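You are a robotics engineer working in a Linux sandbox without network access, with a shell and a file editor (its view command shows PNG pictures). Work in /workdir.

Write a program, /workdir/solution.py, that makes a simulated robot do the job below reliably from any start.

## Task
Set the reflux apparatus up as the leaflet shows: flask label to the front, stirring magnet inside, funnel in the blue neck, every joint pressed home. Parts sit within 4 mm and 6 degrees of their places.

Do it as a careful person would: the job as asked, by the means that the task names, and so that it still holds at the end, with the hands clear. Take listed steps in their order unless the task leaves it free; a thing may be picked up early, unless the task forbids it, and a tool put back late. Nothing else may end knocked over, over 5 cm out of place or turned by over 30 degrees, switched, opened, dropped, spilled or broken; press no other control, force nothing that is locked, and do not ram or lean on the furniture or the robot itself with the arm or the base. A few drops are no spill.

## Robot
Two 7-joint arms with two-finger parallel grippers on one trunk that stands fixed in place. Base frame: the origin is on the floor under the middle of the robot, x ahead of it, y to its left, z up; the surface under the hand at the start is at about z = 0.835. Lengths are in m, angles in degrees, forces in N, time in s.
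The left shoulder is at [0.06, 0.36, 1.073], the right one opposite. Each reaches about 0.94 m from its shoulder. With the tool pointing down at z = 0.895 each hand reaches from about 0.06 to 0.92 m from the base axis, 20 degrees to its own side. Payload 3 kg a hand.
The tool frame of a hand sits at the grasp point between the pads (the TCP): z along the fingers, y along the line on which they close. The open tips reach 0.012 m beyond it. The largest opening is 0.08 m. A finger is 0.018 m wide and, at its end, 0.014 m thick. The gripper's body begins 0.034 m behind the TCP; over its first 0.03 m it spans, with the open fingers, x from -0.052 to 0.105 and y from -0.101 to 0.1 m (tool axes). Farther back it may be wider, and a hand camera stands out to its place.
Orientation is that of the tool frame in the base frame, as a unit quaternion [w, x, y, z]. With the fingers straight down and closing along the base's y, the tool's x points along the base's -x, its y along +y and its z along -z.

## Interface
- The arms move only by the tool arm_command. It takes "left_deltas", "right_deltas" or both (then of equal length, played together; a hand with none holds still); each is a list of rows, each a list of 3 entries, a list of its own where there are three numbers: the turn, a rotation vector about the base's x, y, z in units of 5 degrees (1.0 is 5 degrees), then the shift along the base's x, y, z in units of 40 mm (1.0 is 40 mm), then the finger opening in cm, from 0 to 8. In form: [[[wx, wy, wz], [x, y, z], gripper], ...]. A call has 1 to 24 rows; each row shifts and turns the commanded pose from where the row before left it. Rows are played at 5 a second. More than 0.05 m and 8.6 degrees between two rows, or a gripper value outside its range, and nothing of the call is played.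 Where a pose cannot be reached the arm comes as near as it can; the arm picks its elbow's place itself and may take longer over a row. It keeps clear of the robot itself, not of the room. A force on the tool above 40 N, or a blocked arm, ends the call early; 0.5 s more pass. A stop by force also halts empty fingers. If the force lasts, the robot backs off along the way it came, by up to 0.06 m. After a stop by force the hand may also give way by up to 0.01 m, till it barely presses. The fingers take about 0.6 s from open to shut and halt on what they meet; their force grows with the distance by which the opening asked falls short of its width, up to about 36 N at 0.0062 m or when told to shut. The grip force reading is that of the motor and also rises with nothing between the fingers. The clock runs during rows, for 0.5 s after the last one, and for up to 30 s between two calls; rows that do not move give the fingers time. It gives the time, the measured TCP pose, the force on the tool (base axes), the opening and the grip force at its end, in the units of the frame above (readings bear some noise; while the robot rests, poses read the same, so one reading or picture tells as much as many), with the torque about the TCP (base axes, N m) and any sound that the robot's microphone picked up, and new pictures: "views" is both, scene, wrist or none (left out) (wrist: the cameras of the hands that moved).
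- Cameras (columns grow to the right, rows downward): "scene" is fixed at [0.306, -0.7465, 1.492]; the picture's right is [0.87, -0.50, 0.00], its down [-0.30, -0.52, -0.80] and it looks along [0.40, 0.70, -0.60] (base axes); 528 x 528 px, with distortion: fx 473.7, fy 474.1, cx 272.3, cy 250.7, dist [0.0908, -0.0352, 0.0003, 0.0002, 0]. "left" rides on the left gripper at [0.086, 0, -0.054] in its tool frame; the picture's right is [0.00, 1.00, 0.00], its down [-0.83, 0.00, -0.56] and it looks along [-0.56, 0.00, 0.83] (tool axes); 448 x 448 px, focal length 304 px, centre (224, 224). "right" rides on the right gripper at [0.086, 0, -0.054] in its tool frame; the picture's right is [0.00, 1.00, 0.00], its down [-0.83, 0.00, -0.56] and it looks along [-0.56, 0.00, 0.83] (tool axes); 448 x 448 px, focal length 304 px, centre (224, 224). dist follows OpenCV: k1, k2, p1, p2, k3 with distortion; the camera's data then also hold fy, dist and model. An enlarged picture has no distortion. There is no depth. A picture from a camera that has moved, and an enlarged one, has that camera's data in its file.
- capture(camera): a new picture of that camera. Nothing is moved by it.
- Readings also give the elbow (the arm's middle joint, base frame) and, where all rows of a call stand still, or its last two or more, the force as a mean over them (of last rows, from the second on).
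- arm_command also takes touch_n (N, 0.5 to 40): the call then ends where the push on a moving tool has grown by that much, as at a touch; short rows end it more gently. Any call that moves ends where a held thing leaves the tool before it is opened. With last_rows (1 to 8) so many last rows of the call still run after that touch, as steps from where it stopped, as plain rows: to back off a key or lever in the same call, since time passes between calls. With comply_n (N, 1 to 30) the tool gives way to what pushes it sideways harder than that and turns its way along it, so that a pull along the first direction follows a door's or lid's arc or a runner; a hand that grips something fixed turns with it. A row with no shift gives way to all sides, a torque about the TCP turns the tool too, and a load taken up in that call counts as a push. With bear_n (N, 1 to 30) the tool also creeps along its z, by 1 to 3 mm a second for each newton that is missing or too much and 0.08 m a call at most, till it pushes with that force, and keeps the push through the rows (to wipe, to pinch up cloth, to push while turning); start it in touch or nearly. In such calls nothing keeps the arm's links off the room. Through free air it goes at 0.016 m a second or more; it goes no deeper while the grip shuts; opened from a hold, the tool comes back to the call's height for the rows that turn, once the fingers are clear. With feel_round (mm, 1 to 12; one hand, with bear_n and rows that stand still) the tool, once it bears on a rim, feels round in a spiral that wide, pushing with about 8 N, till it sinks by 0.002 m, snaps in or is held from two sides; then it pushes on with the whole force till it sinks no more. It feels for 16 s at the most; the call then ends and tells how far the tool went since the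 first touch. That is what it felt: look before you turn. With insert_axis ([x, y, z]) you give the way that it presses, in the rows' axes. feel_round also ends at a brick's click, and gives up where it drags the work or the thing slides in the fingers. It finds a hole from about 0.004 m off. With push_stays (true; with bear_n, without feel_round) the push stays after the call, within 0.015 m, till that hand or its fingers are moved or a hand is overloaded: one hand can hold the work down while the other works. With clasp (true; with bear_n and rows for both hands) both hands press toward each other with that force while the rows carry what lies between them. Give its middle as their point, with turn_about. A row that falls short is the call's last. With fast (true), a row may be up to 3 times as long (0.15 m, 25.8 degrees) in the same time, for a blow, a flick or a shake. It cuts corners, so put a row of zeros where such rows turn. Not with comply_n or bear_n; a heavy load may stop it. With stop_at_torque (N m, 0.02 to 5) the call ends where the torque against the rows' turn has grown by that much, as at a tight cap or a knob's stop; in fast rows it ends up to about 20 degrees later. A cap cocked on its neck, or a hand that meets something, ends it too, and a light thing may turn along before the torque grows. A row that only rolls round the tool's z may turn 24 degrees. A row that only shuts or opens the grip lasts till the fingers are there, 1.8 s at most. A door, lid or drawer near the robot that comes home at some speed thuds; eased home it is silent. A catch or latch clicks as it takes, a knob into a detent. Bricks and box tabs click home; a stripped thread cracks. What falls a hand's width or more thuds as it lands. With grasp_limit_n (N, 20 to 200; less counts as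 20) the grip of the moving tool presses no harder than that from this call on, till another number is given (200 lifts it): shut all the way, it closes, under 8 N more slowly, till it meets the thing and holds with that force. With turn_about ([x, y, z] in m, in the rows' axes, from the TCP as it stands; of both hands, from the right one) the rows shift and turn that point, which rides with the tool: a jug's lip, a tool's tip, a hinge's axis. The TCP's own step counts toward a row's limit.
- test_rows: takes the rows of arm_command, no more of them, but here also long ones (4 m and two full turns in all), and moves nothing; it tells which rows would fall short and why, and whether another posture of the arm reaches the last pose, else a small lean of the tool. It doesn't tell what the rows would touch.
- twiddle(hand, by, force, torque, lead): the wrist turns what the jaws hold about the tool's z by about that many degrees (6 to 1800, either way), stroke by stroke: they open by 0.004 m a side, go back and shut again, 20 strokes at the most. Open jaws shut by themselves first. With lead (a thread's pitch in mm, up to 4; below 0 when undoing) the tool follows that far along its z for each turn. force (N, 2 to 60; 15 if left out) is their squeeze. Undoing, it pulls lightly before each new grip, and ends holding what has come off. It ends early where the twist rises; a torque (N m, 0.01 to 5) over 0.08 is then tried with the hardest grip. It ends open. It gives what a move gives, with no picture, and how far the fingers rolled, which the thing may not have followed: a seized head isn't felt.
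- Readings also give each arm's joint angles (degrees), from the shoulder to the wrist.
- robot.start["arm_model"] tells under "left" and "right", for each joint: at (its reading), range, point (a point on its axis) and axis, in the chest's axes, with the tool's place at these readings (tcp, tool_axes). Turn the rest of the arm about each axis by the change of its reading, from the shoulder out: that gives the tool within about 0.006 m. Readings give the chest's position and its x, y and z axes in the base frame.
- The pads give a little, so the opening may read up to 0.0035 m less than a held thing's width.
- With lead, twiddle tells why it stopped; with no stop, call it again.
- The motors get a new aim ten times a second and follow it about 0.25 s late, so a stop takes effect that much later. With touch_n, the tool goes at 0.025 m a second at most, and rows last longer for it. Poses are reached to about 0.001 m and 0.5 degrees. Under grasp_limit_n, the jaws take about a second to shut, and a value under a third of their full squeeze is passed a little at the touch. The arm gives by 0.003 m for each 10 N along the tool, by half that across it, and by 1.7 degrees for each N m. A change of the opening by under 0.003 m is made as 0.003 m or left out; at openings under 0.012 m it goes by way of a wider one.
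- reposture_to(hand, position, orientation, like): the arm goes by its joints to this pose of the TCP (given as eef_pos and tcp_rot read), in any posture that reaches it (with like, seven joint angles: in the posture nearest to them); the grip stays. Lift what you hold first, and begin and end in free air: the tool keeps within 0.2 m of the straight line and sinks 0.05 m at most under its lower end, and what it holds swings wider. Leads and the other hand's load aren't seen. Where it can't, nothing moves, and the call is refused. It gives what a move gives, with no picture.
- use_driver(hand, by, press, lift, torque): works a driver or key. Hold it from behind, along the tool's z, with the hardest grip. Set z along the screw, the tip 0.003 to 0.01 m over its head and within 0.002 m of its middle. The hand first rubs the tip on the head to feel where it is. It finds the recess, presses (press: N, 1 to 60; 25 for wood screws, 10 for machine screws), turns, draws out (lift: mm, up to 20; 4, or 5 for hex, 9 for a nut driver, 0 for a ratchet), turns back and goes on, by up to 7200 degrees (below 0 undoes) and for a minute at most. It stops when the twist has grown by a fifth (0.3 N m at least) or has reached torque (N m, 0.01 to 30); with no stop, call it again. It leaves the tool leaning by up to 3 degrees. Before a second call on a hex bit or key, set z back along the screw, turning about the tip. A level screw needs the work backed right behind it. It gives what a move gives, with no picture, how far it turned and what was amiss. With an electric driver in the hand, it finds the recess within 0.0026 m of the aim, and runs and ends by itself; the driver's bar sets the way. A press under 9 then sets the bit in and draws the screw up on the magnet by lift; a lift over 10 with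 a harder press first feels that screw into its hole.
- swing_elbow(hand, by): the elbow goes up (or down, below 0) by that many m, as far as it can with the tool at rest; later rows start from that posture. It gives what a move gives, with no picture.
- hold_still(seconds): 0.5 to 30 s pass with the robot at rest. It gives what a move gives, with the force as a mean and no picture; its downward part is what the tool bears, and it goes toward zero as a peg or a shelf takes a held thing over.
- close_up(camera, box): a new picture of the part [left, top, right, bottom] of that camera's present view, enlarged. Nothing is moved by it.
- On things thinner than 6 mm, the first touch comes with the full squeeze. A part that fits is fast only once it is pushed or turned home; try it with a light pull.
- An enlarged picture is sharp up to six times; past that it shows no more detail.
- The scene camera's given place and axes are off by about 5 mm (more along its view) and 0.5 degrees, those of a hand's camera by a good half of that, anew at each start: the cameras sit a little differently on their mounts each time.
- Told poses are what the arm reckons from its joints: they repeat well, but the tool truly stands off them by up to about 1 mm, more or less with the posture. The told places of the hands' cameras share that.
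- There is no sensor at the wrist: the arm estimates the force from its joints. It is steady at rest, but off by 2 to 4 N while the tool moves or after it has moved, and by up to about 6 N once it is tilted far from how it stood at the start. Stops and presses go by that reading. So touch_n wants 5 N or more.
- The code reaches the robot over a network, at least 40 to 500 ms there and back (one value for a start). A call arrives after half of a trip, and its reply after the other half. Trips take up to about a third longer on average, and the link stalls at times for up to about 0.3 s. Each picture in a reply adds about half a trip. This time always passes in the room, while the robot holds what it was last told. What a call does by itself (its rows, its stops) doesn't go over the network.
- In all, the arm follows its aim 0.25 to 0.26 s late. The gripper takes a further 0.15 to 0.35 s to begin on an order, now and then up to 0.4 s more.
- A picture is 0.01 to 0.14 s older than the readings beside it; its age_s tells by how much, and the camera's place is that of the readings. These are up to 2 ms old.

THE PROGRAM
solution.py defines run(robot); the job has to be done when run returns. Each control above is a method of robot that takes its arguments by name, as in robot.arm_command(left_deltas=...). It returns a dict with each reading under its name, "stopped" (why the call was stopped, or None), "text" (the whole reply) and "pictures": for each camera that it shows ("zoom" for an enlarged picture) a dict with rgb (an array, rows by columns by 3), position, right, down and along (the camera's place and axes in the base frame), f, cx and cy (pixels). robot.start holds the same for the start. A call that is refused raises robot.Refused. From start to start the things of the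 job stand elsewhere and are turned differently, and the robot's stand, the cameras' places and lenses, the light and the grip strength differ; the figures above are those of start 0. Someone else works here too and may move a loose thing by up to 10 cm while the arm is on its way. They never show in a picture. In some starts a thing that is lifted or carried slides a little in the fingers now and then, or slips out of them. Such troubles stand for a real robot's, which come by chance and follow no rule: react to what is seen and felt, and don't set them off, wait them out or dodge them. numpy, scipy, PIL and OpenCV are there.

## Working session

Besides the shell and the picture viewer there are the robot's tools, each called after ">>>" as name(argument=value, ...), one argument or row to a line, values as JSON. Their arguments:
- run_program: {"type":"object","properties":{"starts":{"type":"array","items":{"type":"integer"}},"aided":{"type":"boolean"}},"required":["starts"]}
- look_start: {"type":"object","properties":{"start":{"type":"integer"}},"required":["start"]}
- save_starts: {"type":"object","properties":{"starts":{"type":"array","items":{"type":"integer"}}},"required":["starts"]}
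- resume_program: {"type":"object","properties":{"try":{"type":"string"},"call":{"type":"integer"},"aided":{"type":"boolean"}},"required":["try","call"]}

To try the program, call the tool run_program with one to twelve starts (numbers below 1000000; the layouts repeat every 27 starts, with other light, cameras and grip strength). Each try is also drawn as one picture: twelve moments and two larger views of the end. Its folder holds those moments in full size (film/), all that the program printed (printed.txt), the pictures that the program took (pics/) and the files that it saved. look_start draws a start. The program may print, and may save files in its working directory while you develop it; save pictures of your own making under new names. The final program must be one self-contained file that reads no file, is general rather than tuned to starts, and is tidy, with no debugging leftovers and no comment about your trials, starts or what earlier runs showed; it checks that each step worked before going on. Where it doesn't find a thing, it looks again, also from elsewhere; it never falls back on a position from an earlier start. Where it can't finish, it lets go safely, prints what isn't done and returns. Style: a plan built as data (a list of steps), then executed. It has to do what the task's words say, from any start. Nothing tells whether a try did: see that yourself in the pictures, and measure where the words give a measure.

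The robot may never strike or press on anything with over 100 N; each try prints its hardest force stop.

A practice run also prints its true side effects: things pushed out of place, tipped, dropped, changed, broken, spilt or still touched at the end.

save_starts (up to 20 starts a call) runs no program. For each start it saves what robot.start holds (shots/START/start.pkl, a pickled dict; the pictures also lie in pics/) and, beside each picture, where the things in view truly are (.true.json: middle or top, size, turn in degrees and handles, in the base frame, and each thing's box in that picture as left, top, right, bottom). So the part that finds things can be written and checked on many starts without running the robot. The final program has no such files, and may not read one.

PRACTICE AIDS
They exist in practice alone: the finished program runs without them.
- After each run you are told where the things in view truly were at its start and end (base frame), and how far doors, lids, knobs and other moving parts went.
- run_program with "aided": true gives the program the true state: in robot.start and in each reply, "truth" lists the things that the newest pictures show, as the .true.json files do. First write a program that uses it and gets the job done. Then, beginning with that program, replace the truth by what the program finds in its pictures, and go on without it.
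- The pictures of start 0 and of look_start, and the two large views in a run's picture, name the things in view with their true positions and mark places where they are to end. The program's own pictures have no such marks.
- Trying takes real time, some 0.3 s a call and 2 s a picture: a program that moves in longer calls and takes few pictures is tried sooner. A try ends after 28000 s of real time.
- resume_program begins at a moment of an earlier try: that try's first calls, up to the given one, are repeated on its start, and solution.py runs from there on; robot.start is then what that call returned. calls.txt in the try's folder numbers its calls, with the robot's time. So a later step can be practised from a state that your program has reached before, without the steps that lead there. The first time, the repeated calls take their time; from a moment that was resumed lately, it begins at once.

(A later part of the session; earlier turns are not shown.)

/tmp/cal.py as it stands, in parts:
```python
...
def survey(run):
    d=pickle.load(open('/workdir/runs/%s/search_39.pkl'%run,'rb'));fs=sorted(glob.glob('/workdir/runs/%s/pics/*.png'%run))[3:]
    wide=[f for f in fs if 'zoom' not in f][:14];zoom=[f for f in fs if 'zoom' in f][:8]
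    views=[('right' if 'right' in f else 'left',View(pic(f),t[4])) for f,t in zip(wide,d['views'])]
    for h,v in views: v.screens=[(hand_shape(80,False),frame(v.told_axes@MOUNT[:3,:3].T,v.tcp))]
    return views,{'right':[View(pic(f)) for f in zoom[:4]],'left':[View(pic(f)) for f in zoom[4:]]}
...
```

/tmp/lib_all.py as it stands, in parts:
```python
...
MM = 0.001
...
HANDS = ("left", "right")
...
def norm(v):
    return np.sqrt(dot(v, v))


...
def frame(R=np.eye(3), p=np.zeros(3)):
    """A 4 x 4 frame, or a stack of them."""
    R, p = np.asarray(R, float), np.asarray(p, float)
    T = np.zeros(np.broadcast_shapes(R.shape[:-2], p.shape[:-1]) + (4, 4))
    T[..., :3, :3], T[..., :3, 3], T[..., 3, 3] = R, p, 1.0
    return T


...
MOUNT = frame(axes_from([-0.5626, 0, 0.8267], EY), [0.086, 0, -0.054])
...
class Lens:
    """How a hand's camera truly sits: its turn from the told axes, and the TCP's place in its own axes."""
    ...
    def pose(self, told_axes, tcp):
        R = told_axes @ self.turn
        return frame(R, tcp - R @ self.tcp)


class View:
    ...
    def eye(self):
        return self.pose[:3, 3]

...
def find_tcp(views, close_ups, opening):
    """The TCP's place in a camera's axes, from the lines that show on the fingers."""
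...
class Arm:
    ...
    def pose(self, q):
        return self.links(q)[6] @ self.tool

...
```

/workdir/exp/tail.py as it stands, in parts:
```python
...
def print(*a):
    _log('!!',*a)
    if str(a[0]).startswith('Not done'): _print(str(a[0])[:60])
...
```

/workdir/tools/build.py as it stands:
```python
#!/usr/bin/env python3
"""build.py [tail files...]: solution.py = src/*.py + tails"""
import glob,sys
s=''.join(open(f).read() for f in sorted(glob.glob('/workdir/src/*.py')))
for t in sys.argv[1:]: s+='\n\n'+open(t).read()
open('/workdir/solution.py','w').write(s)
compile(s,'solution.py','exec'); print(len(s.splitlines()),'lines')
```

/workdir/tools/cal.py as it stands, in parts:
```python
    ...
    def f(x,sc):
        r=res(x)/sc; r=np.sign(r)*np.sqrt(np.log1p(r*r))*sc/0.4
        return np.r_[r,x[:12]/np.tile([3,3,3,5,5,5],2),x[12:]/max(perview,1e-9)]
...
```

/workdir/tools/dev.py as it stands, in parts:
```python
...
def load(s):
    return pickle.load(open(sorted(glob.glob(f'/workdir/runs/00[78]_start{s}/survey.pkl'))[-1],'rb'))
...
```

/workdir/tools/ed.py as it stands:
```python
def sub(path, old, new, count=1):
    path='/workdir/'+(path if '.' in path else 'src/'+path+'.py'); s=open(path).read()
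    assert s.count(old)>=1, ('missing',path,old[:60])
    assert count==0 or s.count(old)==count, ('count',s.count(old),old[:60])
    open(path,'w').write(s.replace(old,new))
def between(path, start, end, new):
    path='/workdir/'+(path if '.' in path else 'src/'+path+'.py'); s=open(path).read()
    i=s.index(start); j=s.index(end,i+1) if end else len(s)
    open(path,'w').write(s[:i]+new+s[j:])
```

View /tmp/m.png

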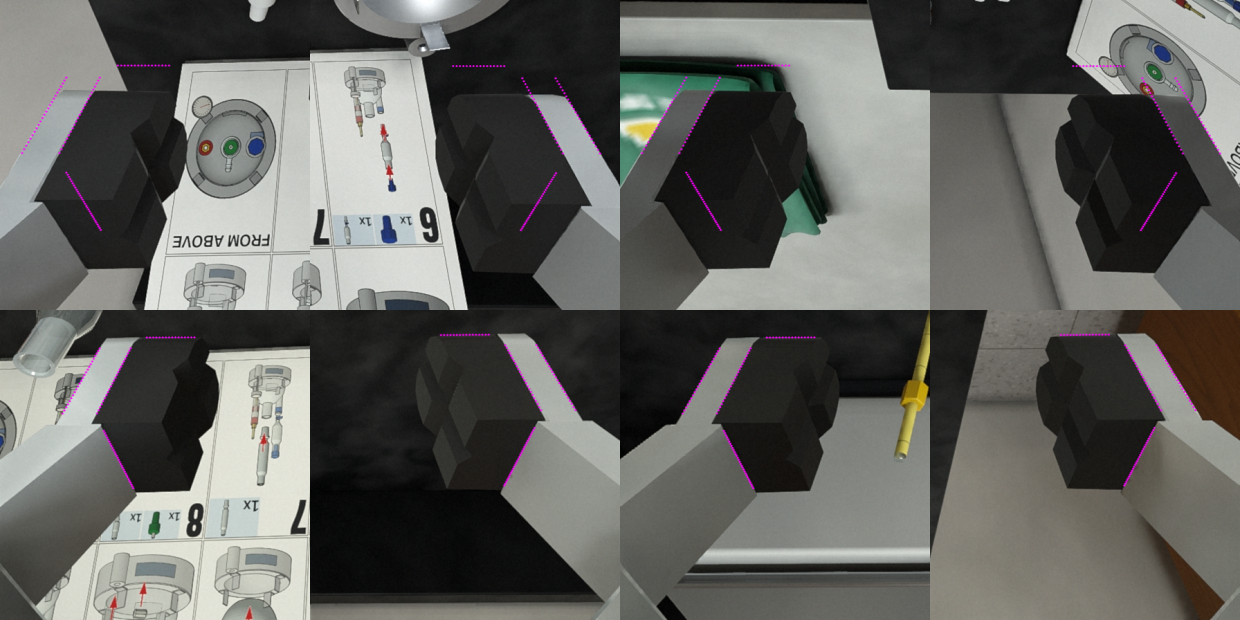

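```bash
cd /workdir && cat > /tmp/e4.py <<'EOF'
exec(open('/workdir/tools/ed.py').read())
between('c_fit','    told = np.mean([(view.tcp','def matched_rays','''    views, close_ups = [[copy.copy(view) for view in group] for group in (views[:3], close_ups)]
    for view in views + close_ups:
        view.pose, view.screens = np.eye(4), []
    fits = []
    for offset in sorted(itertools.product((0, -4, 4), *[(0, -3, 3, -6, 6, -9, 9)] * 2), key=np.linalg.norm):
        T = fit_pose(lines, frame(MOUNT[:3, :3].T, Lens().tcp + np.multiply(offset, MM)), views + close_ups, 1.8 * MM, 0.2,
                     pivot=np.zeros(3), step=0.5 * MM).pose
        fits.append(fit_pose(lines, T, close_ups, 0.6 * MM, 0.2, pivot=np.zeros(3), step=0.5 * MM))
        if len(fits) > 7 and max(fit.quality for fit in fits) > 0.65:
            break
    return max(fits, key=lambda fit: fit.quality).pose[:3, 3]


''')
EOF
python3 /tmp/e4.py; python3 tools/build.py; cat tools/dev.py | head -8; cat > /tmp/cal2.py <<'EOF'
import sys;A=int(sys.argv[1])
__name__='x'
exec(open('/tmp/cal.py').read())
import time
Q=[];_f=fit_pose
def fit_pose(*a,**k):
    r=_f(*a,**k)
    if a[3]<1e-3: Q.append(r.quality)
    return r
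for r in sorted(glob.glob('/workdir/runs/0[34][378]_start*'))[A::2]:
    r=r[14:]
    if not os.path.exists('/workdir/runs/%s/search_39.pkl'%r): continue
    views,cu=survey(r);cks=sorted(glob.glob('/workdir/runs/'+r+'/ck_*.pkl'),key=lambda f:int(f.split('_')[-1][:-4]));old=pickle.load(open(cks[1],'rb'))['lenses'];out=[]
    for h in HANDS:
        del Q[:];t=time.process_time();p=find_tcp([v for s,v in views if s==h],cu[h],0.0799)
        out.append('%s q%.2f n%d d%.1f %.0fs'%(h[0],max(Q),len(Q),norm(p-old[h][1])*1e3,time.process_time()-t)+(str((p*1e3).round(1)) if norm(p-old[h][1])>5e-4 else ''))
    print(r,*out,flush=True)
EOF
(for k in 0 1; do OMP_NUM_THREADS=1 python3 -W ignore /tmp/cal2.py $k & done; wait) 2>&1 | sort
```

```text
3065 lines
import sys,glob,pickle,os,time
sys.path.insert(0,'/workdir/tools')
_src=''.join(open(f).read() for f in sorted(glob.glob('/workdir/src/*.py')))
open('/tmp/lib_all.py','w').write(_src)
exec(compile(_src,'/tmp/lib_all.py','exec'))
from PIL import Image
np.set_printoptions(precision=3,suppress=True,linewidth=200)
def overlay(view,items,scale=1,others=()):
037_start42 l q0.72 n8 d0.1 3s r q0.81 n8 d0.1 2s
037_start43 l q0.82 n8 d0.1 3s r q0.76 n8 d0.1 3s
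037_start44 l q0.84 n8 d0.2 3s r q0.85 n8 d0.2 3s
037_start45 l q0.80 n8 d0.0 3s r q0.89 n8 d0.0 4s
037_start46 l q0.86 n8 d0.2 3s r q0.86 n8 d0.2 3s
037_start47 l q0.78 n8 d0.0 4s r q0.83 n8 d0.0 3s
037_start48 l q0.80 n8 d0.1 3s r q0.84 n8 d0.1 2s
037_start49 l q0.86 n8 d0.1 3s r q0.83 n8 d0.1 3s
037_start50 l q0.87 n8 d0.0 3s r q0.81 n8 d0.0 3s
037_start51 l q0.89 n8 d0.0 3s r q0.78 n8 d0.0 3s
037_start52 l q0.74 n8 d0.1 2s r q0.85 n8 d0.1 3s
037_start53 l q0.82 n8 d0.2 3s r q0.88 n8 d0.2 3s
038_start54 l q0.80 n8 d0.2 3s r q0.80 n8 d0.2 3s
038_start55 l q0.86 n8 d0.0 3s r q0.81 n8 d0.0 2s
038_start56 l q0.77 n8 d0.2 3s r q0.89 n8 d0.2 3s
038_start57 l q0.85 n8 d0.1 3s r q0.82 n8 d0.1 3s
038_start58 l q0.84 n8 d0.1 3s r q0.78 n8 d0.1 3s
038_start59 l q0.88 n8 d0.1 3s r q0.87 n8 d0.1 3s
038_start60 l q0.76 n8 d0.1 3s r q0.84 n8 d0.1 3s
038_start61 l q0.88 n8 d0.0 3s r q0.81 n8 d0.0 3s
038_start62 l q0.89 n8 d0.1 3s r q0.83 n8 d0.1 3s
038_start63 l q0.85 n8 d0.1 2s r q0.83 n8 d0.1 3s
038_start64 l q0.83 n8 d0.1 2s r q0.82 n8 d0.1 2s
038_start65 l q0.85 n8 d0.2 2s r q0.82 n8 d0.2 2s
043_start66 l q0.79 n8 d0.1 2s r q0.85 n8 d0.1 2s
043_start67 l q0.89 n8 d0.2 3s r q0.82 n8 d0.2 3s
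043_start68 l q0.84 n8 d0.0 2s r q0.83 n8 d0.0 2s
043_start69 l q0.77 n8 d0.0 3s r q0.90 n8 d0.0 3s
043_start70 l q0.76 n8 d0.1 2s r q0.82 n8 d0.1 2s
043_start71 l q0.85 n8 d0.1 2s r q0.82 n34 d5.1 12s[ 0.3 44.8 84.8]
043_start72 l q0.82 n8 d0.2 2s r q0.90 n8 d0.2 2s
043_start73 l q0.84 n8 d0.0 3s r q0.76 n8 d0.0 3s
043_start74 l q0.81 n8 d0.1 3s r q0.84 n8 d0.1 3s
043_start75 l q0.79 n8 d0.1 3s r q0.88 n8 d0.1 3s
043_start76 l q0.84 n8 d0.1 3s r q0.78 n8 d0.1 3s
043_start77 l q0.81 n8 d0.1 2s r q0.80 n8 d0.1 3s
```

```bash
cd /workdir && grep -h -A1 "felt" runs/0{37,38,43}_*/log.txt | grep -v "^--" | cut -c1-90 | grep -v "^\[\(47\|49\|52\|53\|58\|61\)[0-9] [0-9]*s c2[123]" | head -30; echo; grep -B6 -E "slipped out|thing left" runs/0{37,38,43}_*/log.txt | grep -E "slipped|left the|take |held |put_down" | cut -c6-150; sed -n 45,100p src/j_job.py
```

```text
[513 885s c314]   felt tip-seat [-0.3  0.8  2.1] 0.8d
[513 885s c314]   inserted tip-seat [-0.3  0.8  2.1] 0.8d
[580 930s c299]   felt tip-seat [-0.   0.5  2. ] 0.4d
[580 930s c299]   inserted tip-seat [-0.   0.5  2. ] 0.4d
[761 1341s c422]   felt tip-seat [ 0.2 -0.4  2.3] 0.2d
[761 1341s c422]   inserted tip-seat [ 0.2 -0.4  2.3] 0.2d
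[508 812s c288]   felt tip-seat [0.3 0.1 2.7] 0.3d
[508 812s c288]   inserted tip-seat [0.3 0.1 2.7] 0.3d
[667 1030s c293]   felt tip-seat [-3.4  5.8 25.2] 0.8d
[668 1038s c293]   STOP arm_command stopped in row 3 (nd bears again, or is held from two 
[668 1038s c293]   felt tip-seat [-6.5 10.3  6.1] 1.8d
[669 1039s c293]   HEARD pop
[678 1056s c294]   felt tip-seat [ 1.5 -5.9  4.7] 0.6d
[678 1056s c294]   inserted tip-seat [ 1.5 -5.9  4.7] 0.6d
[702 1268s c266]   felt tip-seat [3.3 4.4 1.9] 0.7d
[702 1268s c266]   inserted tip-seat [3.3 4.4 1.9] 0.7d
[869 1465s c365]   felt tip-seat [-2.4 -1.7  0.3] 0.3d
[869 1465s c365]   inserted tip-seat [-2.4 -1.7  0.3] 0.3d
[450 693s c230]   felt tip-seat [-0.5  0.2  1.4] 0.4d
[450 693s c230]   inserted tip-seat [-0.5  0.2  1.4] 0.4d
[554 994s c276]   felt tip-seat [-0.9  0.5  1.3] 0.6d
[554 994s c276]   inserted tip-seat [-0.9  0.5  1.3] 0.6d
[648 1058s c319]   felt tip-seat [0.2 0.3 2.5] 0.1d
[648 1058s c319]   inserted tip-seat [0.2 0.3 2.5] 0.1d
[602 977s c258]   felt tip-seat [-3.2 -1.2  0.8] 1.0d
[602 977s c258]   inserted tip-seat [-3.2 -1.2  0.8] 1.0d
[670 1146s c238]   felt tip-seat [-0.5 -4.7 -0.8] 1.3d
[670 1146s c238]   inserted tip-seat [-0.5 -4.7 -0.8] 1.3d
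[437 729s c186]   felt tip-seat [-0.1 -1.4 -0.5] 0.2d
[437 729s c186]   inserted tip-seat [-0.1 -1.4 -0.5] 0.2d

037_start44/log.txt-[108 208s c155]   held stopper q0.82 tip [ 0.1  0.4 -0.2] 1.4d w22.4 err[0 0 0]
037_start44/log.txt-[108 208s c155]  put_down stopper [610.3 371.7 846.7]
037_start44/log.txt:[113 217s c156] !! Trouble the left arm was stopped on its way (stopped (left hand): the held thing left the tool; the comman
037_start44/log.txt:[113 217s c156] !! Trouble the stopper has slipped out of the fingers
037_start44/log.txt-[322 628s c263]  take dial right tilt47 cost0.17 key(False, 18, 0) open52
037_start44/log.txt:[346 666s c264]   STOP arm_command stopped in row 7 (thing left the tool {'right': [0.5, 0.7, -1.2]}
037_start44/log.txt:[346 666s c264] !! Trouble the dial has slipped out of the fingers
037_start45/log.txt:[143 278s c161]   STOP arm_command stopped in row 5 (thing left the tool {'right': [0.0, -0.2, -1.0]}
037_start45/log.txt:[143 278s c161] !! Trouble the flask has slipped out of the fingers
037_start45/log.txt:[739 1121s c330]   STOP arm_command stopped in row 4 (thing left the tool {'right': [-1.4, 0.1, -0.4]}
037_start45/log.txt:[739 1121s c330] !! Trouble the condenser has slipped out of the fingers
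038_start54/log.txt-[823 1356s c284]   STOP arm_command stopped in row 4 (hing left the tool {'left': [2.6, 1.9, 0.2]}
038_start54/log.txt:[823 1356s c284] !! Trouble the condenser has slipped out of the fingers
038_start59/log.txt-[244 462s c231]   STOP arm_command stopped in row 5 (hing left the tool {'left': [1.3, -0.5, -0.4]}
038_start59/log.txt:[244 462s c231] !! Trouble the flask has slipped out of the fingers
038_start61/log.txt-[70 135s c115]   held flask q0.60 tip [-0.7  1.8 -0.6] 0.8d w19.7 err[0 1 0]
038_start61/log.txt-[70 135s c115]  put_down flask [660.5 389.8 835.6]
038_start61/log.txt:[71 139s c115] !! Trouble the left arm was stopped on its way (stopped (left hand): the held thing left the tool; the command
038_start61/log.txt:[71 139s c115] !! Trouble the flask has slipped out of the fingers
043_start70/log.txt:[550 909s c260]   STOP arm_command stopped in row 7 (thing left the tool {'right': [1.1, -0.6, 0.6]}
043_start70/log.txt:[550 909s c260] !! Trouble the adaptor has slipped out of the fingers
043_start71/log.txt-[439 878s c250]   held dial q0.08 tip [0. 0. 0.] 0.0d w10.4 err[-17 -15  13]
043_start71/log.txt-[439 878s c250]  put_down dial [644.9 115.9 859.5]
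043_start71/log.txt:[444 887s c251] !! Trouble the dial has slipped out of the fingers
043_start71/log.txt-[1095 2237s c600]   held magnet q0.61 tip [ 0.5 -0.2 -0.6] 4.7d w8.4 err[-1  0  0]
043_start71/log.txt-[1107 2254s c604]   held magnet q0.57 tip [ 0.2 -0.1 -0.1] 4.3d w8.4 err[0 0 0]
043_start71/log.txt-[1126 2283s c608]   held magnet q0.56 tip [-0.4 -0.3  0.5] 3.7d w8.4 err[-1  0  0]
043_start71/log.txt:[1127 2290s c608]   STOP arm_command stopped in row 3 (thing left the tool {'right': [0.1, -0.9, -1.7]}
043_start71/log.txt-[1139 2302s c612]   held magnet q0.12 tip [0. 0. 0.] 0.0d w0.0 err[ 10  18 155]
043_start71/log.txt:[1139 2302s c612] !! Trouble the magnet has slipped out of the fingers
    def take(self, name, hold):
        """Pick a part up."""
        hand, before = hold.hand, self.world.pose(name)
        self.failed.append(hold.tool)
        self.park(OTHER[hand])
        self.rig.grip(hand, hold.opening)
        self.go(hand, shifted(hold.tool, hold.away), hold.q)
        views = self.confirm(hand, name)
        for share in (0.45, 0):
            T = self.world.pose(name)
            tool = carried(name, before, T) @ hold.tool
            grasp = only(inverse(T) @ tool, hold.width)
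            hover = shifted(tool, hold.away)
            if angle_between(before[:3, 2], T[:3, 2]) > 30 or not self.planner.holds(
                    name, T, grasp, self.world, hold.rise, [hand], -0.3 * MM):
                self.rig.move(hand, shifted(hold.tool, hold.away))
                raise Replan
            if share:
                if separation(hover, self.rig.aim[hand])[0] > 2 * MM:
                    self.rig.move(hand, hover)
                self.rig.move(hand, shifted(tool, share * hold.away), rest=1)
                self.confirm(hand, name, earlier=views)
        self.descend(hand, name, tool)
        try:
            self.confirm(hand, name, 1.5 * MM)
            seen = self.world.pose(name)
            stray = apply(carried(name, T, seen), tool[:3, 3]) - tool[:3, 3]
            if norm(stray) > 5 * MM:
                raise Trouble(f"the {name} has moved")
            if norm(stray) > 2 * MM and abs(T[2, 2]) > 0.7:
                self.creep(hand, shifted(tool, stray * (1, 1, 0)), 0)
                T = shifted(T, stray * (1, 1, 0))
            width = self.rig.grip(hand, 0, grasp_limit_n=200)
            if not 1.5 * MM < width < hold.width + 4 * MM:
                self.lost.add(name)
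                raise Trouble(f"the fingers missed the {name}")
        except Trouble:
            self.rig.grip(hand, hold.opening)
            self.rig.move(hand, hover)
            raise
        self.held = Held(hand, name, squeezed(inverse(T) @ self.rig.tool(hand)), width + 2 * MM)
        self.source = hold._replace(tool=self.rig.tool(hand))
        del self.world.things[name]
        self.rig.move(hand, shifted(self.rig.aim[hand], hold.rise * EZ), 0.01, rest=1)
        self.check_grip()
        self.failed.pop()
        if name not in SOFT:
            self.fit_held([self.look_at(hand, name, self.held_pose())])

    def check_grip(self):
        """See that the held part is still between the fingers; else it is lost."""
        if self.held and self.rig.width(self.held.hand) < 0.5 * self.held.width - 1.5 * MM + 1.5 * MM * (self.held.width < 0.01):
            name, T = self.held.name, self.held_pose()
            self.held = None
            self.world.put(name, shifted(T, (TABLE - apply(T, PARTS[name].shape.skin(0.008))[:, 2].min()) * EZ))
            self.lost.add(name)
```

```bash
cd /workdir && sed -n 1,31p src/j_job.py; grep -n "^Step\|^SETBACKS" -A2 src/*.py; grep -n "fit_upright" src/*.py; sed -n 100,134p src/j_job.py
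```

```text
# ---------------------------------------------------------------- the job

GATE = 15 * MM
TOUCH, PRESS, LEAN = 8.0, 30.0, 0.6
UNLOCKED = ("block", "dial", "magnet")
SETBACKS = (Trouble, LookupError, ValueError)  # The last two come of a part that is struck off and of a fit that breaks down.


def bearers(name):
    """The joints that bear a push on a part, from the flask's up to its own."""
    return [] if name in UNLOCKED else [*bearers(PARTS[name].host), name]


def seat_in(world, name):
    """Where a part belongs; for the magnet, where it is let go."""
    front = world.pose("block")[:3, 0] - EX if name in ("flask", "dial") else world.pose("flask")[:3, 0]
    return frame(axes_from(EZ, front) @ turn(EX, 90 * (name == "magnet")),
                 apply(world.pose(PARTS[name].host), PARTS[name].seat[:3, 3]))


class Job(Bench):
    """The handling of the parts."""

    def __init__(self, robot):
        super().__init__(robot)
        self.site = self.source = None
        self.retries = collections.Counter()
        self.failed, self.doubtful = [], set()

src/j_job.py:8:SETBACKS = (Trouble, LookupError, ValueError)  # The last two come of a part that is struck off and of a fit that breaks down.
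src/j_job.py-9-
src/j_job.py-10-
--
src/j_job.py:571:Step = collections.namedtuple("Step", "text action part tries", defaults=(None, 8))
src/j_job.py-572-PLAN = [
src/j_job.py-573-    Step("find the parts", Job.survey, tries=3),
src/d_find.py:454:def fit_upright(name, T, views, others, shift):
src/d_find.py:464:        return fit_upright(name, T, views, screens_for(name, world), shift)
src/i_bench.py:269:        fit_from = functools.partial(fit_upright, name, views=views, others=others, shift=3 * MM)
            self.lost.add(name)
            raise Trouble(f"the {name} has slipped out of the fingers")

    def let_go(self, hold, T):
        """Open the fingers at a part's new pose and draw the hand away."""
        hand, name = self.held.hand, self.held.name
        self.rig.relax(hand, self.rig.aim[hand])
        self.rig.grip(hand, hold.opening)
        self.held, self.barred = None, []
        self.world.put(name, T)
        self.rig.move(hand, shifted(self.rig.aim[hand], hold.away), 0.01)

    def ways_to(self, T, rise, planned=Planner.holds):
        """The ways to bring the held part to a pose, or to one that is like it."""
        hand, name, grasp, width = self.held
        return planned(self.planner, name, T, as_held(name, grasp, width), self.world, rise, [hand], -0.5 * MM)

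    def put_down(self, spot=None, zones=()):
        """Lay the held part on the counter: at this pose if it can be, else where there is room, else where it came from."""
        hand, name = self.held.hand, self.held.name
        self.park(OTHER[hand])
        spots = [pose for pose, _ in self.planner.spots(name, self.held_pose(), self.world.joined(dict(zones)), [hand])]
        holds = (hold for T in (spots if spot is None else [spot, *spots])
                 for hold in self.ways_to(shifted(T, 1.5 * MM * EZ), 0.05)[:1])
        for hold in itertools.chain(itertools.islice(holds, 4), [self.source]):
            with contextlib.suppress(NoWay):
                self.go(hand, shifted(hold.tool, hold.rise * EZ), hold.q)
                break
        else:
            raise Trouble(f"there is no room to put the {name} down")
        self.check_grip()
        self.creep(hand, shifted(hold.tool, -1.5 * MM * EZ), 0)
        self.let_go(hold, shifted(hold.tool, -1.5 * MM * EZ * (hold is not self.source)) @ inverse(self.held.grasp))
        self.follow_up(name)
```

```bash
cd /workdir && wc -l src/* && grep -n "^def \|^class \|^    def " src/d_find.py src/i_bench.py src/j_job.py src/h_rig.py
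```

```text
   304 src/a_geom.py
   224 src/b_parts.py
   274 src/c_fit.py
   466 src/d_find.py
   122 src/e_arm.py
   112 src/f_world.py
   487 src/g_plan.py
   176 src/h_rig.py
   301 src/i_bench.py
   599 src/j_job.py
  3065 total
src/d_find.py:10:def ramp(values, low, high):
src/d_find.py:14:def smooth_level(grey, mask):
src/d_find.py:27:class Tints:
src/d_find.py:30:    def __init__(self, view, known):
src/d_find.py:66:    def cast(self, shape, T):
src/d_find.py:80:    def trace_room(self, known):
src/d_find.py:103:    def explain(self, shape, T, own=()):
src/d_find.py:111:    def at(self, points, materials):
src/d_find.py:124:def spine(shape):
src/d_find.py:136:def probes(shape, count=160):
src/d_find.py:156:def orientations(name, level):
src/d_find.py:171:def ground_height(point):
src/d_find.py:176:class Search:
src/d_find.py:179:    def __init__(self, views, world):
src/d_find.py:187:    def explain(self, name):
src/d_find.py:193:    def near(self, point, border=-30):
src/d_find.py:198:    def anchors(self, material, count, region):
src/d_find.py:219:    def agreement(self, points, material):
src/d_find.py:225:    def score(self, shape, poses):
src/d_find.py:240:    def climb(self, part, T, level):
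src/d_find.py:256:    def best_of(self, shape, poses, place):
src/d_find.py:268:    def shifts(self, name, T):
src/d_find.py:276:    def guesses(self, name, level, last):
src/d_find.py:290:    def part(self, name, last=None):
src/d_find.py:314:    def upright(self, shape, points, materials, places, yaws):
src/d_find.py:330:    def racks(self):
src/d_find.py:338:    def leaflet(self):
src/d_find.py:347:    def block(self, last):
src/d_find.py:360:def grid(x0, x1, y0, y1, step):
src/d_find.py:364:def alike(part, A, B, within):
src/d_find.py:370:def distinct(part, scored, within):
src/d_find.py:379:def better(fit, rivals, margin):
src/d_find.py:384:def best_roll(name, fit, views, world, fit_from):
src/d_find.py:392:    def evidence(T):
src/d_find.py:404:def variants(name, T):
src/d_find.py:414:def at_rest(name, T, world):
src/d_find.py:427:def roll_error(name, tilt):
src/d_find.py:432:def screens_for(name, world):
src/d_find.py:436:def fit_part(name, T, views, world, shift, tilt=None):
src/d_find.py:444:def fit_resting(name, T, views, world, shift):
src/d_find.py:454:def fit_upright(name, T, views, others, shift):
src/d_find.py:461:def refit(name, T, views, world, shift):
src/i_bench.py:16:def best_fit(name, T, views, world, fit_from, slips=()):
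src/i_bench.py:30:class Bench:
src/i_bench.py:33:    def __init__(self, robot):
src/i_bench.py:42:    def loose(self):
src/i_bench.py:45:    def middle(self, name):
src/i_bench.py:48:    def held_pose(self):
src/i_bench.py:51:    def put(self, name, T):
src/i_bench.py:59:    def around(self, hand):
src/i_bench.py:64:    def go(self, hand, tool, q):
src/i_bench.py:77:    def reach(self, hand, tool):
src/i_bench.py:84:    def park(self, hand):
src/i_bench.py:93:    def survey(self):
src/i_bench.py:114:    def search(self, names, views, last=None):
src/i_bench.py:129:    def search_nearby(self):
src/i_bench.py:142:    def find_lost(self):
src/i_bench.py:151:    def find(self, name):
src/i_bench.py:158:    def free_hands(self):
src/i_bench.py:161:    def views_of(self, centre, subject=None):
src/i_bench.py:180:    def views_of_all(self):
src/i_bench.py:193:    def look_at(self, hand, name, T):
src/i_bench.py:198:    def confirm(self, hand, name, shift=2.5 * MM, earlier=()):
src/i_bench.py:211:    def follow_up(self, name):
src/i_bench.py:216:    def fit_held(self, views):
src/i_bench.py:238:    def in_the_way(self, hold):
src/i_bench.py:246:    def stations(self, name, hold, mouth):
src/i_bench.py:255:    def watch_flask(self, hold, place):
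src/i_bench.py:267:    def locate(self, name, views, others):
src/i_bench.py:278:    def observe(self, name, stations, mouth):
src/j_job.py:11:def bearers(name):
src/j_job.py:16:def seat_in(world, name):
src/j_job.py:23:class Job(Bench):
src/j_job.py:26:    def __init__(self, robot):
src/j_job.py:32:    def creep(self, hand, goal, slack):
src/j_job.py:37:    def descend(self, hand, name, goal, slack=4 * MM):
src/j_job.py:45:    def take(self, name, hold):
src/j_job.py:94:    def check_grip(self):
src/j_job.py:103:    def let_go(self, hold, T):
src/j_job.py:112:    def ways_to(self, T, rise, planned=Planner.holds):
src/j_job.py:117:    def put_down(self, spot=None, zones=()):
src/j_job.py:135:    def nudge(self, name, stroke):
src/j_job.py:158:    def future(self, name):
src/j_job.py:166:    def picks(self, name, T, spare=False):
src/j_job.py:172:    def fetch(self, name, aside=False, zones=(), waiting=()):
src/j_job.py:206:    def make_room(self, name, zones, waiting):
src/j_job.py:225:    def seat_for_held(self):
src/j_job.py:231:    def line_up(self, name):
src/j_job.py:250:    def set_right(self, way):
src/j_job.py:278:    def hover(self, rise):
src/j_job.py:288:    def mouth(self, name):
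src/j_job.py:292:    def open_joints(self):
src/j_job.py:296:    def insert(self, hold):
src/j_job.py:319:    def press(self, hand, idle, since, gain=1):
src/j_job.py:337:    def install(self, name):
src/j_job.py:357:    def stand_in(self, name):
src/j_job.py:367:    def drop_in(self, name):
src/j_job.py:386:    def doubt(self, name):
src/j_job.py:390:    def secure(self):
src/j_job.py:415:    def secure_all(self):
src/j_job.py:419:    def press_again(self, name):
src/j_job.py:422:    def work_on(self, name, work):
src/j_job.py:447:    def square_up(self):
src/j_job.py:464:    def block_goal(self):
src/j_job.py:490:    def set_up(self, name):
src/j_job.py:514:    def drag(self, name, stroke):
src/j_job.py:540:    def attempt(self, step):
src/j_job.py:554:    def withdraw(self):
src/j_job.py:592:def run(robot):
src/h_rig.py:10:class Trouble(Exception):
src/h_rig.py:14:class NoWay(Trouble):
src/h_rig.py:18:class Hemmed(Trouble):
src/h_rig.py:22:class Unseen(Trouble):
src/h_rig.py:26:class Replan(Trouble):
src/h_rig.py:29:    def __str__(self):
src/h_rig.py:33:class Rig:
src/h_rig.py:36:    def __init__(self, robot):
src/h_rig.py:44:    def call(self, control, **arguments):
src/h_rig.py:53:    def tool(self, hand):
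src/h_rig.py:57:    def joints(self, hand):
src/h_rig.py:60:    def width(self, hand):
src/h_rig.py:63:    def force(self, hand):
src/h_rig.py:66:    def body(self, hand):
src/h_rig.py:71:    def move(self, hand, goal, step=0.02, rest=0, gently=0.0, **options):
src/h_rig.py:92:    def still(self, hand):
src/h_rig.py:95:    def grip(self, hand, opening, **options):
src/h_rig.py:101:    def sink(self, hand, goal, point):
src/h_rig.py:117:    def feel(self, hand):
src/h_rig.py:122:    def give_way(self, hand, wanted, drop, **options):
src/h_rig.py:127:    def relax(self, hand, pose):
src/h_rig.py:131:    def travel(self, hand, path, goal):
src/h_rig.py:147:    def straight(arm, path):
src/h_rig.py:155:    def look(self, hand, centre=None, radius=0.0, box=None):
src/h_rig.py:169:    def calibrate(self, views, close_ups):
```

```bash
cd /workdir && cat /tmp/sl.py; echo ------; cat /tmp/sl2.py; echo -----; cat exp/tail.py
```

```text
exec(open('/workdir/tools/held.py').read())
import glob
def feats(T,views):
    out=[]
    for v in views:
        c=unit(v.eye-apply(T,9*MM*EZ))@T[:3,2]
        if abs(c)<0.3: continue
        sp=turn(EZ,np.arange(0,360,10))@EX
        pts=apply(T,(sp*np.array([8.6,5.9])[:,None,None]+(c>0)*18.4*EZ)*MM)
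        seen=v.sees(pts[0])&v.sees(pts[1])
        if seen.sum()<12: continue
        px=v.project(pts)[0];t=v.tones(px,0.6)
        red=seen&(t[0,:,0]>1.3*t[0,:,1])
        if red.sum()<12: continue
        d=abs(np.log((t[1,:,0]+1)/(t[0,:,0]+1)))[red]
        out.append('%s%.2f/%.2f(%.1f,%d)'%('N' if c>0 else 'W',np.median(d),np.percentile(d,75),abs(c),red.sum()))
    return out
if __name__=='__main__':
  for f in sorted(glob.glob('/workdir/runs/0[34][378]_*/dump/*sleeve*')):
    b,views,tr=case(f);b.fit_held(views);print(f[14:].replace('dump/','')[:16],*feats(b.held_pose(),views))
------
exec(open('/workdir/tools/srch.py').read().split("def sload")[0])
import glob
def feats(T,views):
    out=[]
    for v in views:
        c=unit(v.eye-apply(T,9*MM*EZ))@T[:3,2]
        sp=turn(EZ,np.arange(0,360,10))@EX
        pts=apply(T,(sp*np.array([8.6,5.9])[:,None,None]+(c>0)*18.4*EZ)*MM)
        seen=v.sees(pts[0])&v.sees(pts[1])
        if abs(c)<0.25 or seen.sum()<12: continue
        px,dep=v.project(pts);t=v.tones(px,0.6)
        red=seen&(t[0,:,0]>1.2*t[0,:,1])
        if red.sum()<12: continue
        d=abs(np.log((t[1,:,0])/(t[0,:,0])))[red]
        out.append('%s%.2f(%.1f,%.1f)'%('N' if c>0 else 'W',np.median(d),abs(c),v.f/dep.mean()*MM))
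    return out
for r in sorted(glob.glob('/workdir/runs/0[34][378]_start*')):
    cks=sorted(glob.glob(r+'/ck_*.pkl'),key=lambda f:int(f.split('_')[-1][:-4]))
    if len(cks)<2 or not os.path.exists(r+'/search_39.pkl'): continue
    T=pickle.load(open(cks[1],'rb'))['poses'].get('sleeve')
    if T is None: continue
    if abs(T[2,2])<0.9 or r[-1] in '05': print(r[14:],'z%.1f'%T[2,2],*feats(T,mkviews(pickle.load(open(r+'/search_39.pkl','rb'))['views'])))
d=pickle.load(open('/workdir/runs/043_start68/search_436.pkl','rb'));T=pickle.load(open('/workdir/runs/043_start68/sub_436.pkl','rb'))['poses']['sleeve'];print(feats(T,mkviews(d['views'])))
-----
import os,time,pickle,traceback
np.set_printoptions(precision=2,suppress=True,linewidth=220)
_S={'calls':0,'job':None,'pic':0,'t0':time.time()}
_LOG=open('log.txt','w');_print=print
def _log(*a):
    j=_S['job'];_print('[%d %.0fs c%.0f]'%(_S['calls'],j.rig.readings['time'] if j else 0,time.process_time()),*a,flush=True,file=_LOG)
def print(*a):
    _log('!!',*a)
    if str(a[0]).startswith('Not done'): _print(str(a[0])[:60])
def _mm(v): return (np.asarray(v)*1e3).round(1)
def _d(A,B): d,a=separation(A,B);return '%.1fmm %.1fd'%(d*1e3,a)
def _overlay(tag,views,shape,T,others=()):
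    ims=[]
    for view in views[:4]:
        im=view.rgb.copy();d=np.linalg.norm(apply(T,shape.middle)-view.eye)
        for q in visible_edges(shape,T,view,max(6*d/view.f,0.0003),others)[1]: cv2.circle(im,(int((q[0]-.5)*16),int((q[1]-.5)*16)),14,(255,0,255),-1,cv2.LINE_AA,4)
        ims.append(im)
    os.makedirs('ov',exist_ok=True);cv2.imwrite('ov/%04d_%s.jpg'%(_S['calls'],tag.replace(' ','_')),np.hstack(ims)[...,::-1])
def _wrap(cls,name,after=None,before=None):
    f=getattr(cls,name) if cls else globals()[name]
    def g(*a,**k):
        st=before(*a,**k) if before else None
        r=f(*a,**k)
        if after: after(r,st,*a,**k)
        return r
    if cls: setattr(cls,name,g)
    else: globals()[name]=g
def _call(r,st,rig,control,**k):
    _S['calls']+=1
    if r.get('stopped'): _log('  STOP',control,r['stopped'][:18]+r['stopped'][40:].replace('on the tool changed by as much as was asked','TOUCH').split('; the comma')[0][:90],{h:r[h+'_ft_force'] for h in HANDS if h+'_deltas' in k and h+'_ft_force' in r})
    if r.get('heard'): _log('  HEARD',r['heard'])
_wrap(Rig,'call',_call)
_REC=open('rec.pkl','wb')
def _mv(r,st,rig,h,*a,**k):
    if not r['stopped']: pickle.dump((_S['calls'],h,rig.aim[h],rig.tool(h),rig.joints(h),rig.force(h),np.array(rig.readings[h+'_moment']),k.get('rest',0)),_REC);_REC.flush()
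_wrap(Rig,'move',_mv)
def _refit(r,st,name,T,views,world,shift):
    _log('  refit',name,'q%.2f'%r.quality,_d(T@frame(p=PARTS[name].shape.middle),r.pose@frame(p=PARTS[name].shape.middle)),_err(name,r.pose));_overlay('refit_'+name+'_%.2f'%r.quality,views,PARTS[name].shape,r.pose)
_wrap(None,'refit',_refit)
def _fup(r,st,name,T,views,others,shift):
    if len(views)>1 and not _S.get('roll'): _log('  host',name,'q%.2f'%r.quality,np.array(r.by_view),_mm(r.pose[:3,3]-T[:3,3]),'%.1fd'%separation(T,r.pose)[1]);_overlay('host_'+name,views,PARTS[name].shape,r.pose,others)
_wrap(None,'fit_upright',_fup)
def _br(r,st,name,fit,*a):
    _S['roll']=0
    if name=='flask' and r is not fit: _log('  rolled flask q%.2f>%.2f %.1fd'%(fit.quality,r.quality,separation(fit.pose,r.pose)[1]))
_wrap(None,'best_roll',_br,lambda *a:_S.update(roll=1))
def _fh(r,st,j,views):
    T=j.held_pose();_log('  held',j.held.name,'q%.2f'%r,'tip',_mm(T[:3,3]-st[:3,3]),'%.1fd'%separation(T,st)[1],'w%.1f'%(j.rig.width(j.held.hand)*1e3),_err(j.held.name,T));_overlay('held_'+j.held.name,views,PARTS[j.held.name].shape,T)
_wrap(Bench,'fit_held',_fh,lambda j,*a:j.held_pose())
def _part(r,st,S,name='block',region=None):
    T=r[0].pose;_log('  search',name,len(S.views),'q%.2f m%.2f'%(r[0].quality,r[1]),_mm(apply(T,PARTS[name].shape.middle)),T[:3,2],'%.0f'%heading(T[:3,0]),_err(name,T))
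_wrap(Search,'part',_part);_wrap(Search,'block',lambda r,st,S,last:_part(r,st,S))
def _sv(j,names,views,*a):
    pickle.dump(dict(names=names,args=a,poses={n:T for n,(s,T) in j.world.things.items()},tower=j.tower,views=[(v.rgb,v.pose,v.f,v.centre,v.tcp,v.told_axes) for v in views]),open('search_%d.pkl'%_S['calls'],'wb'))
_wrap(Bench,'search',None,_sv)
def _hd(h): return '%s tilt%.0f cost%.2f key%s open%.0f'%(h.hand,angle_between(h.tool[:3,2],-EZ),h.cost,h.key,h.opening*1e3)
_wrap(Job,'take',None,lambda j,n,h:_log(' take',n,_hd(h)))
_wrap(Job,'put_down',None,lambda j,spot=None,*a:_log(' put_down',j.held.name,spot is not None and _mm(spot[:3,3])))
_wrap(Job,'nudge',None,lambda j,n,s:_log(' nudge',n,s.hand,'%.2f'%s.worth,len(s.tools),_d(s.tools[0],s.tools[-1])))
_wrap(Job,'drag',None,lambda j,n,s:s and _log(' drag',s.hand,'%.2f'%s.worth,_d(s.tools[0],s.tools[-1])))
_wrap(Job,'block_goal',lambda r,st,j:_log(' goal',_mm(r[0][:3,3]),r[2]))
_wrap(Job,'line_up',lambda r,st,j,n:_log(' lined',_hd(r)))
def _state(j,hand):
    if not j.held: return ''
    try: s=j.seat_for_held();T=j.held_pose()
    except KeyError: return ''
    return 'tip-seat %s %.1fd'%(_mm(T[:3,3]-s[:3,3]),separation(T,s)[1])
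_wrap(Job,'press',lambda r,st,j,h,idle,n,*a:_log('  pressed',j.rig.clicks[n:],'locked',sum(j.rig.clicks),j.doubtful,_state(j,h)))
_wrap(None,'changed_share',lambda r,st,a,b:(_log('  changed %.3f'%r),cv2.imwrite('ov/%04d_drop.jpg'%_S['calls'],np.hstack([a.rgb,b.rgb])[...,::-1])))
_wrap(Job,'insert',lambda r,st,j,h:_log('  inserted',_state(j,h.hand)))
_wrap(Rig,'sink',lambda r,st,rig,h,*a:_log('  sunk',_state(_S['job'],h),'w%.1f'%(rig.width(h)*1e3)))
def _tinit(self,*a):
    Exception.__init__(self,*a);_log('!!',type(self).__name__,str(self)[:150])
Trouble.__init__=_tinit
for _n in ('take','nudge','put_down','line_up','drag','make_room'): _wrap(Job,_n,None,lambda j,*a:_save(j,_S.get('k',0),'sub'))
def _dump(tag,j,views,**k):
    os.makedirs('dump',exist_ok=True)
    pickle.dump(dict(k,poses={n:T for n,(s,T) in j.world.things.items()},held=j.held and tuple(j.held),tools={h:j.rig.tool(h) for h in HANDS},widths={h:j.rig.width(h) for h in HANDS},truth=j.rig.readings.get('truth'),
        views=[(v.rgb,v.pose,v.f,v.centre,v.tcp,v.told_axes) for v in views]),open('dump/%04d_%s.pkl'%(_S['calls'],tag.replace(' ','_')),'wb'))
_wrap(Bench,'fit_held',None,lambda j,views:_dump('held_'+j.held.name,j,views))
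_NAME={'block':'heating block','magnet':'stirring magnet','dial':'dial thermometer','flask':'three-neck flask','adaptor':'thermometer adaptor','sleeve':'rubber sleeve','thermometer':'stem thermometer','funnel':'dropping funnel','stopper':'funnel stopper','condenser':'coil condenser','drying tube':'drying tube','bung':'vented bung'}
def _err(name,T):
    t=[t for t in _S['job'].rig.readings.get('truth') or [] if t['name']==_NAME[name]]
    return 'err%s'%_mm(apply(T,PARTS[name].shape.middle*EZ if name=='flask' else PARTS[name].shape.middle)-t[0]['centre']).round().astype(int)+(' yaw%+.0f'%wrap(heading(T[:3,0])+90-t[0]['yaw']) if PARTS[name].period==360 and t[0]['tilt']<25 else '') if t else ''
_wrap(Rig,'give_way',lambda r,st,rig,h,idle,drop,**k:_log('   gw %.1f'%(drop*1e3),_state(_S['job'],h) or _mm(rig.tool(h)[:3,3]),'dF',(rig.force(h)-idle).round(1),'F',rig.force(h).round(1),'M',np.array(rig.readings[h+'_moment']),'w%.1f'%(rig.width(h)*1e3)))
_wrap(Rig,'feel',lambda r,st,rig,h:_log('  felt',_state(_S['job'],h)))
_wrap(Job,'press_again',lambda r,st,j,n:n in j.tower and _log(' press_again',n,r))
def _save(j,k,tag='ck'):
    pickle.dump(dict(k=k,calls=_S['calls'],poses={n:T for n,(s,T) in j.world.things.items()},tower=j.tower,lost=j.lost,held=j.held and tuple(j.held),
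        lenses={h:(l.turn,l.tcp) for h,l in j.rig.lenses.items()},aim=j.rig.aim,locked=sum(j.rig.clicks),doubtful=j.doubtful,site=j.site,source=j.source and tuple(j.source),jaws=j.rig.jaws,readings={a:b for a,b in j.rig.readings.items() if a!='pictures'}),open('%s_%d.pkl'%(tag,_S['calls']),'wb'))
def _attempt(j,step):
    _S['job']=j;_log('STEP',step.text);_S['k']=[s.text for s in _PLAN].index(step.text);_save(j,_S['k'])
_wrap(Job,'attempt',None,_attempt)
def _logged(f):
    def g(*a):
        try: return f(*a)
        except Trouble: raise
        except Exception: _log('!! BUG',traceback.format_exc()[-1200:]);raise
    return g
PLAN=[s._replace(action=_logged(s.action)) for s in PLAN]
_PLAN=list(PLAN);_run=run
def run(robot):
    global Job,PLAN
    if 'arm_model' not in robot.start or robot.start['time']>0:
        c=pickle.load(open(open('/workdir/resume.txt').read().strip(),'rb'));robot.start={**c['readings'],**robot.start};J=Job
        def Job(robot):
            j=J(robot);j.tower,j.lost,j.held=c['tower'],c['lost'],c['held'] and Held(*c['held']);j.rig.aim,j.rig.jaws=c['aim'],c['jaws'];j.rig.clicks=[1]*c['locked'];j.doubtful=set(c.get('doubtful',[]));j.site=c.get('site');j.source=c.get('source') and Hold(*c['source'])
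            j.rig.lenses={h:Lens(*l) for h,l in c['lenses'].items()}
            j.world=World({n:(PARTS[n].shape if n in PARTS else FURNITURE.get(n,LEAFLET),T) for n,T in c['poses'].items()});return j
        PLAN=PLAN[c['k']:];_S['calls']=c['calls']
    try: _run(robot)
    except Exception: _log('CRASH',traceback.format_exc()[-1500:]);_print('CRASH')
    _save(_S['job'],len(_PLAN));_log('END real %.0fs open %d rss %d'%(time.time()-_S['t0'],_S['job'].open_joints(),__import__('resource').getrusage(0).ru_maxrss/1024))
```

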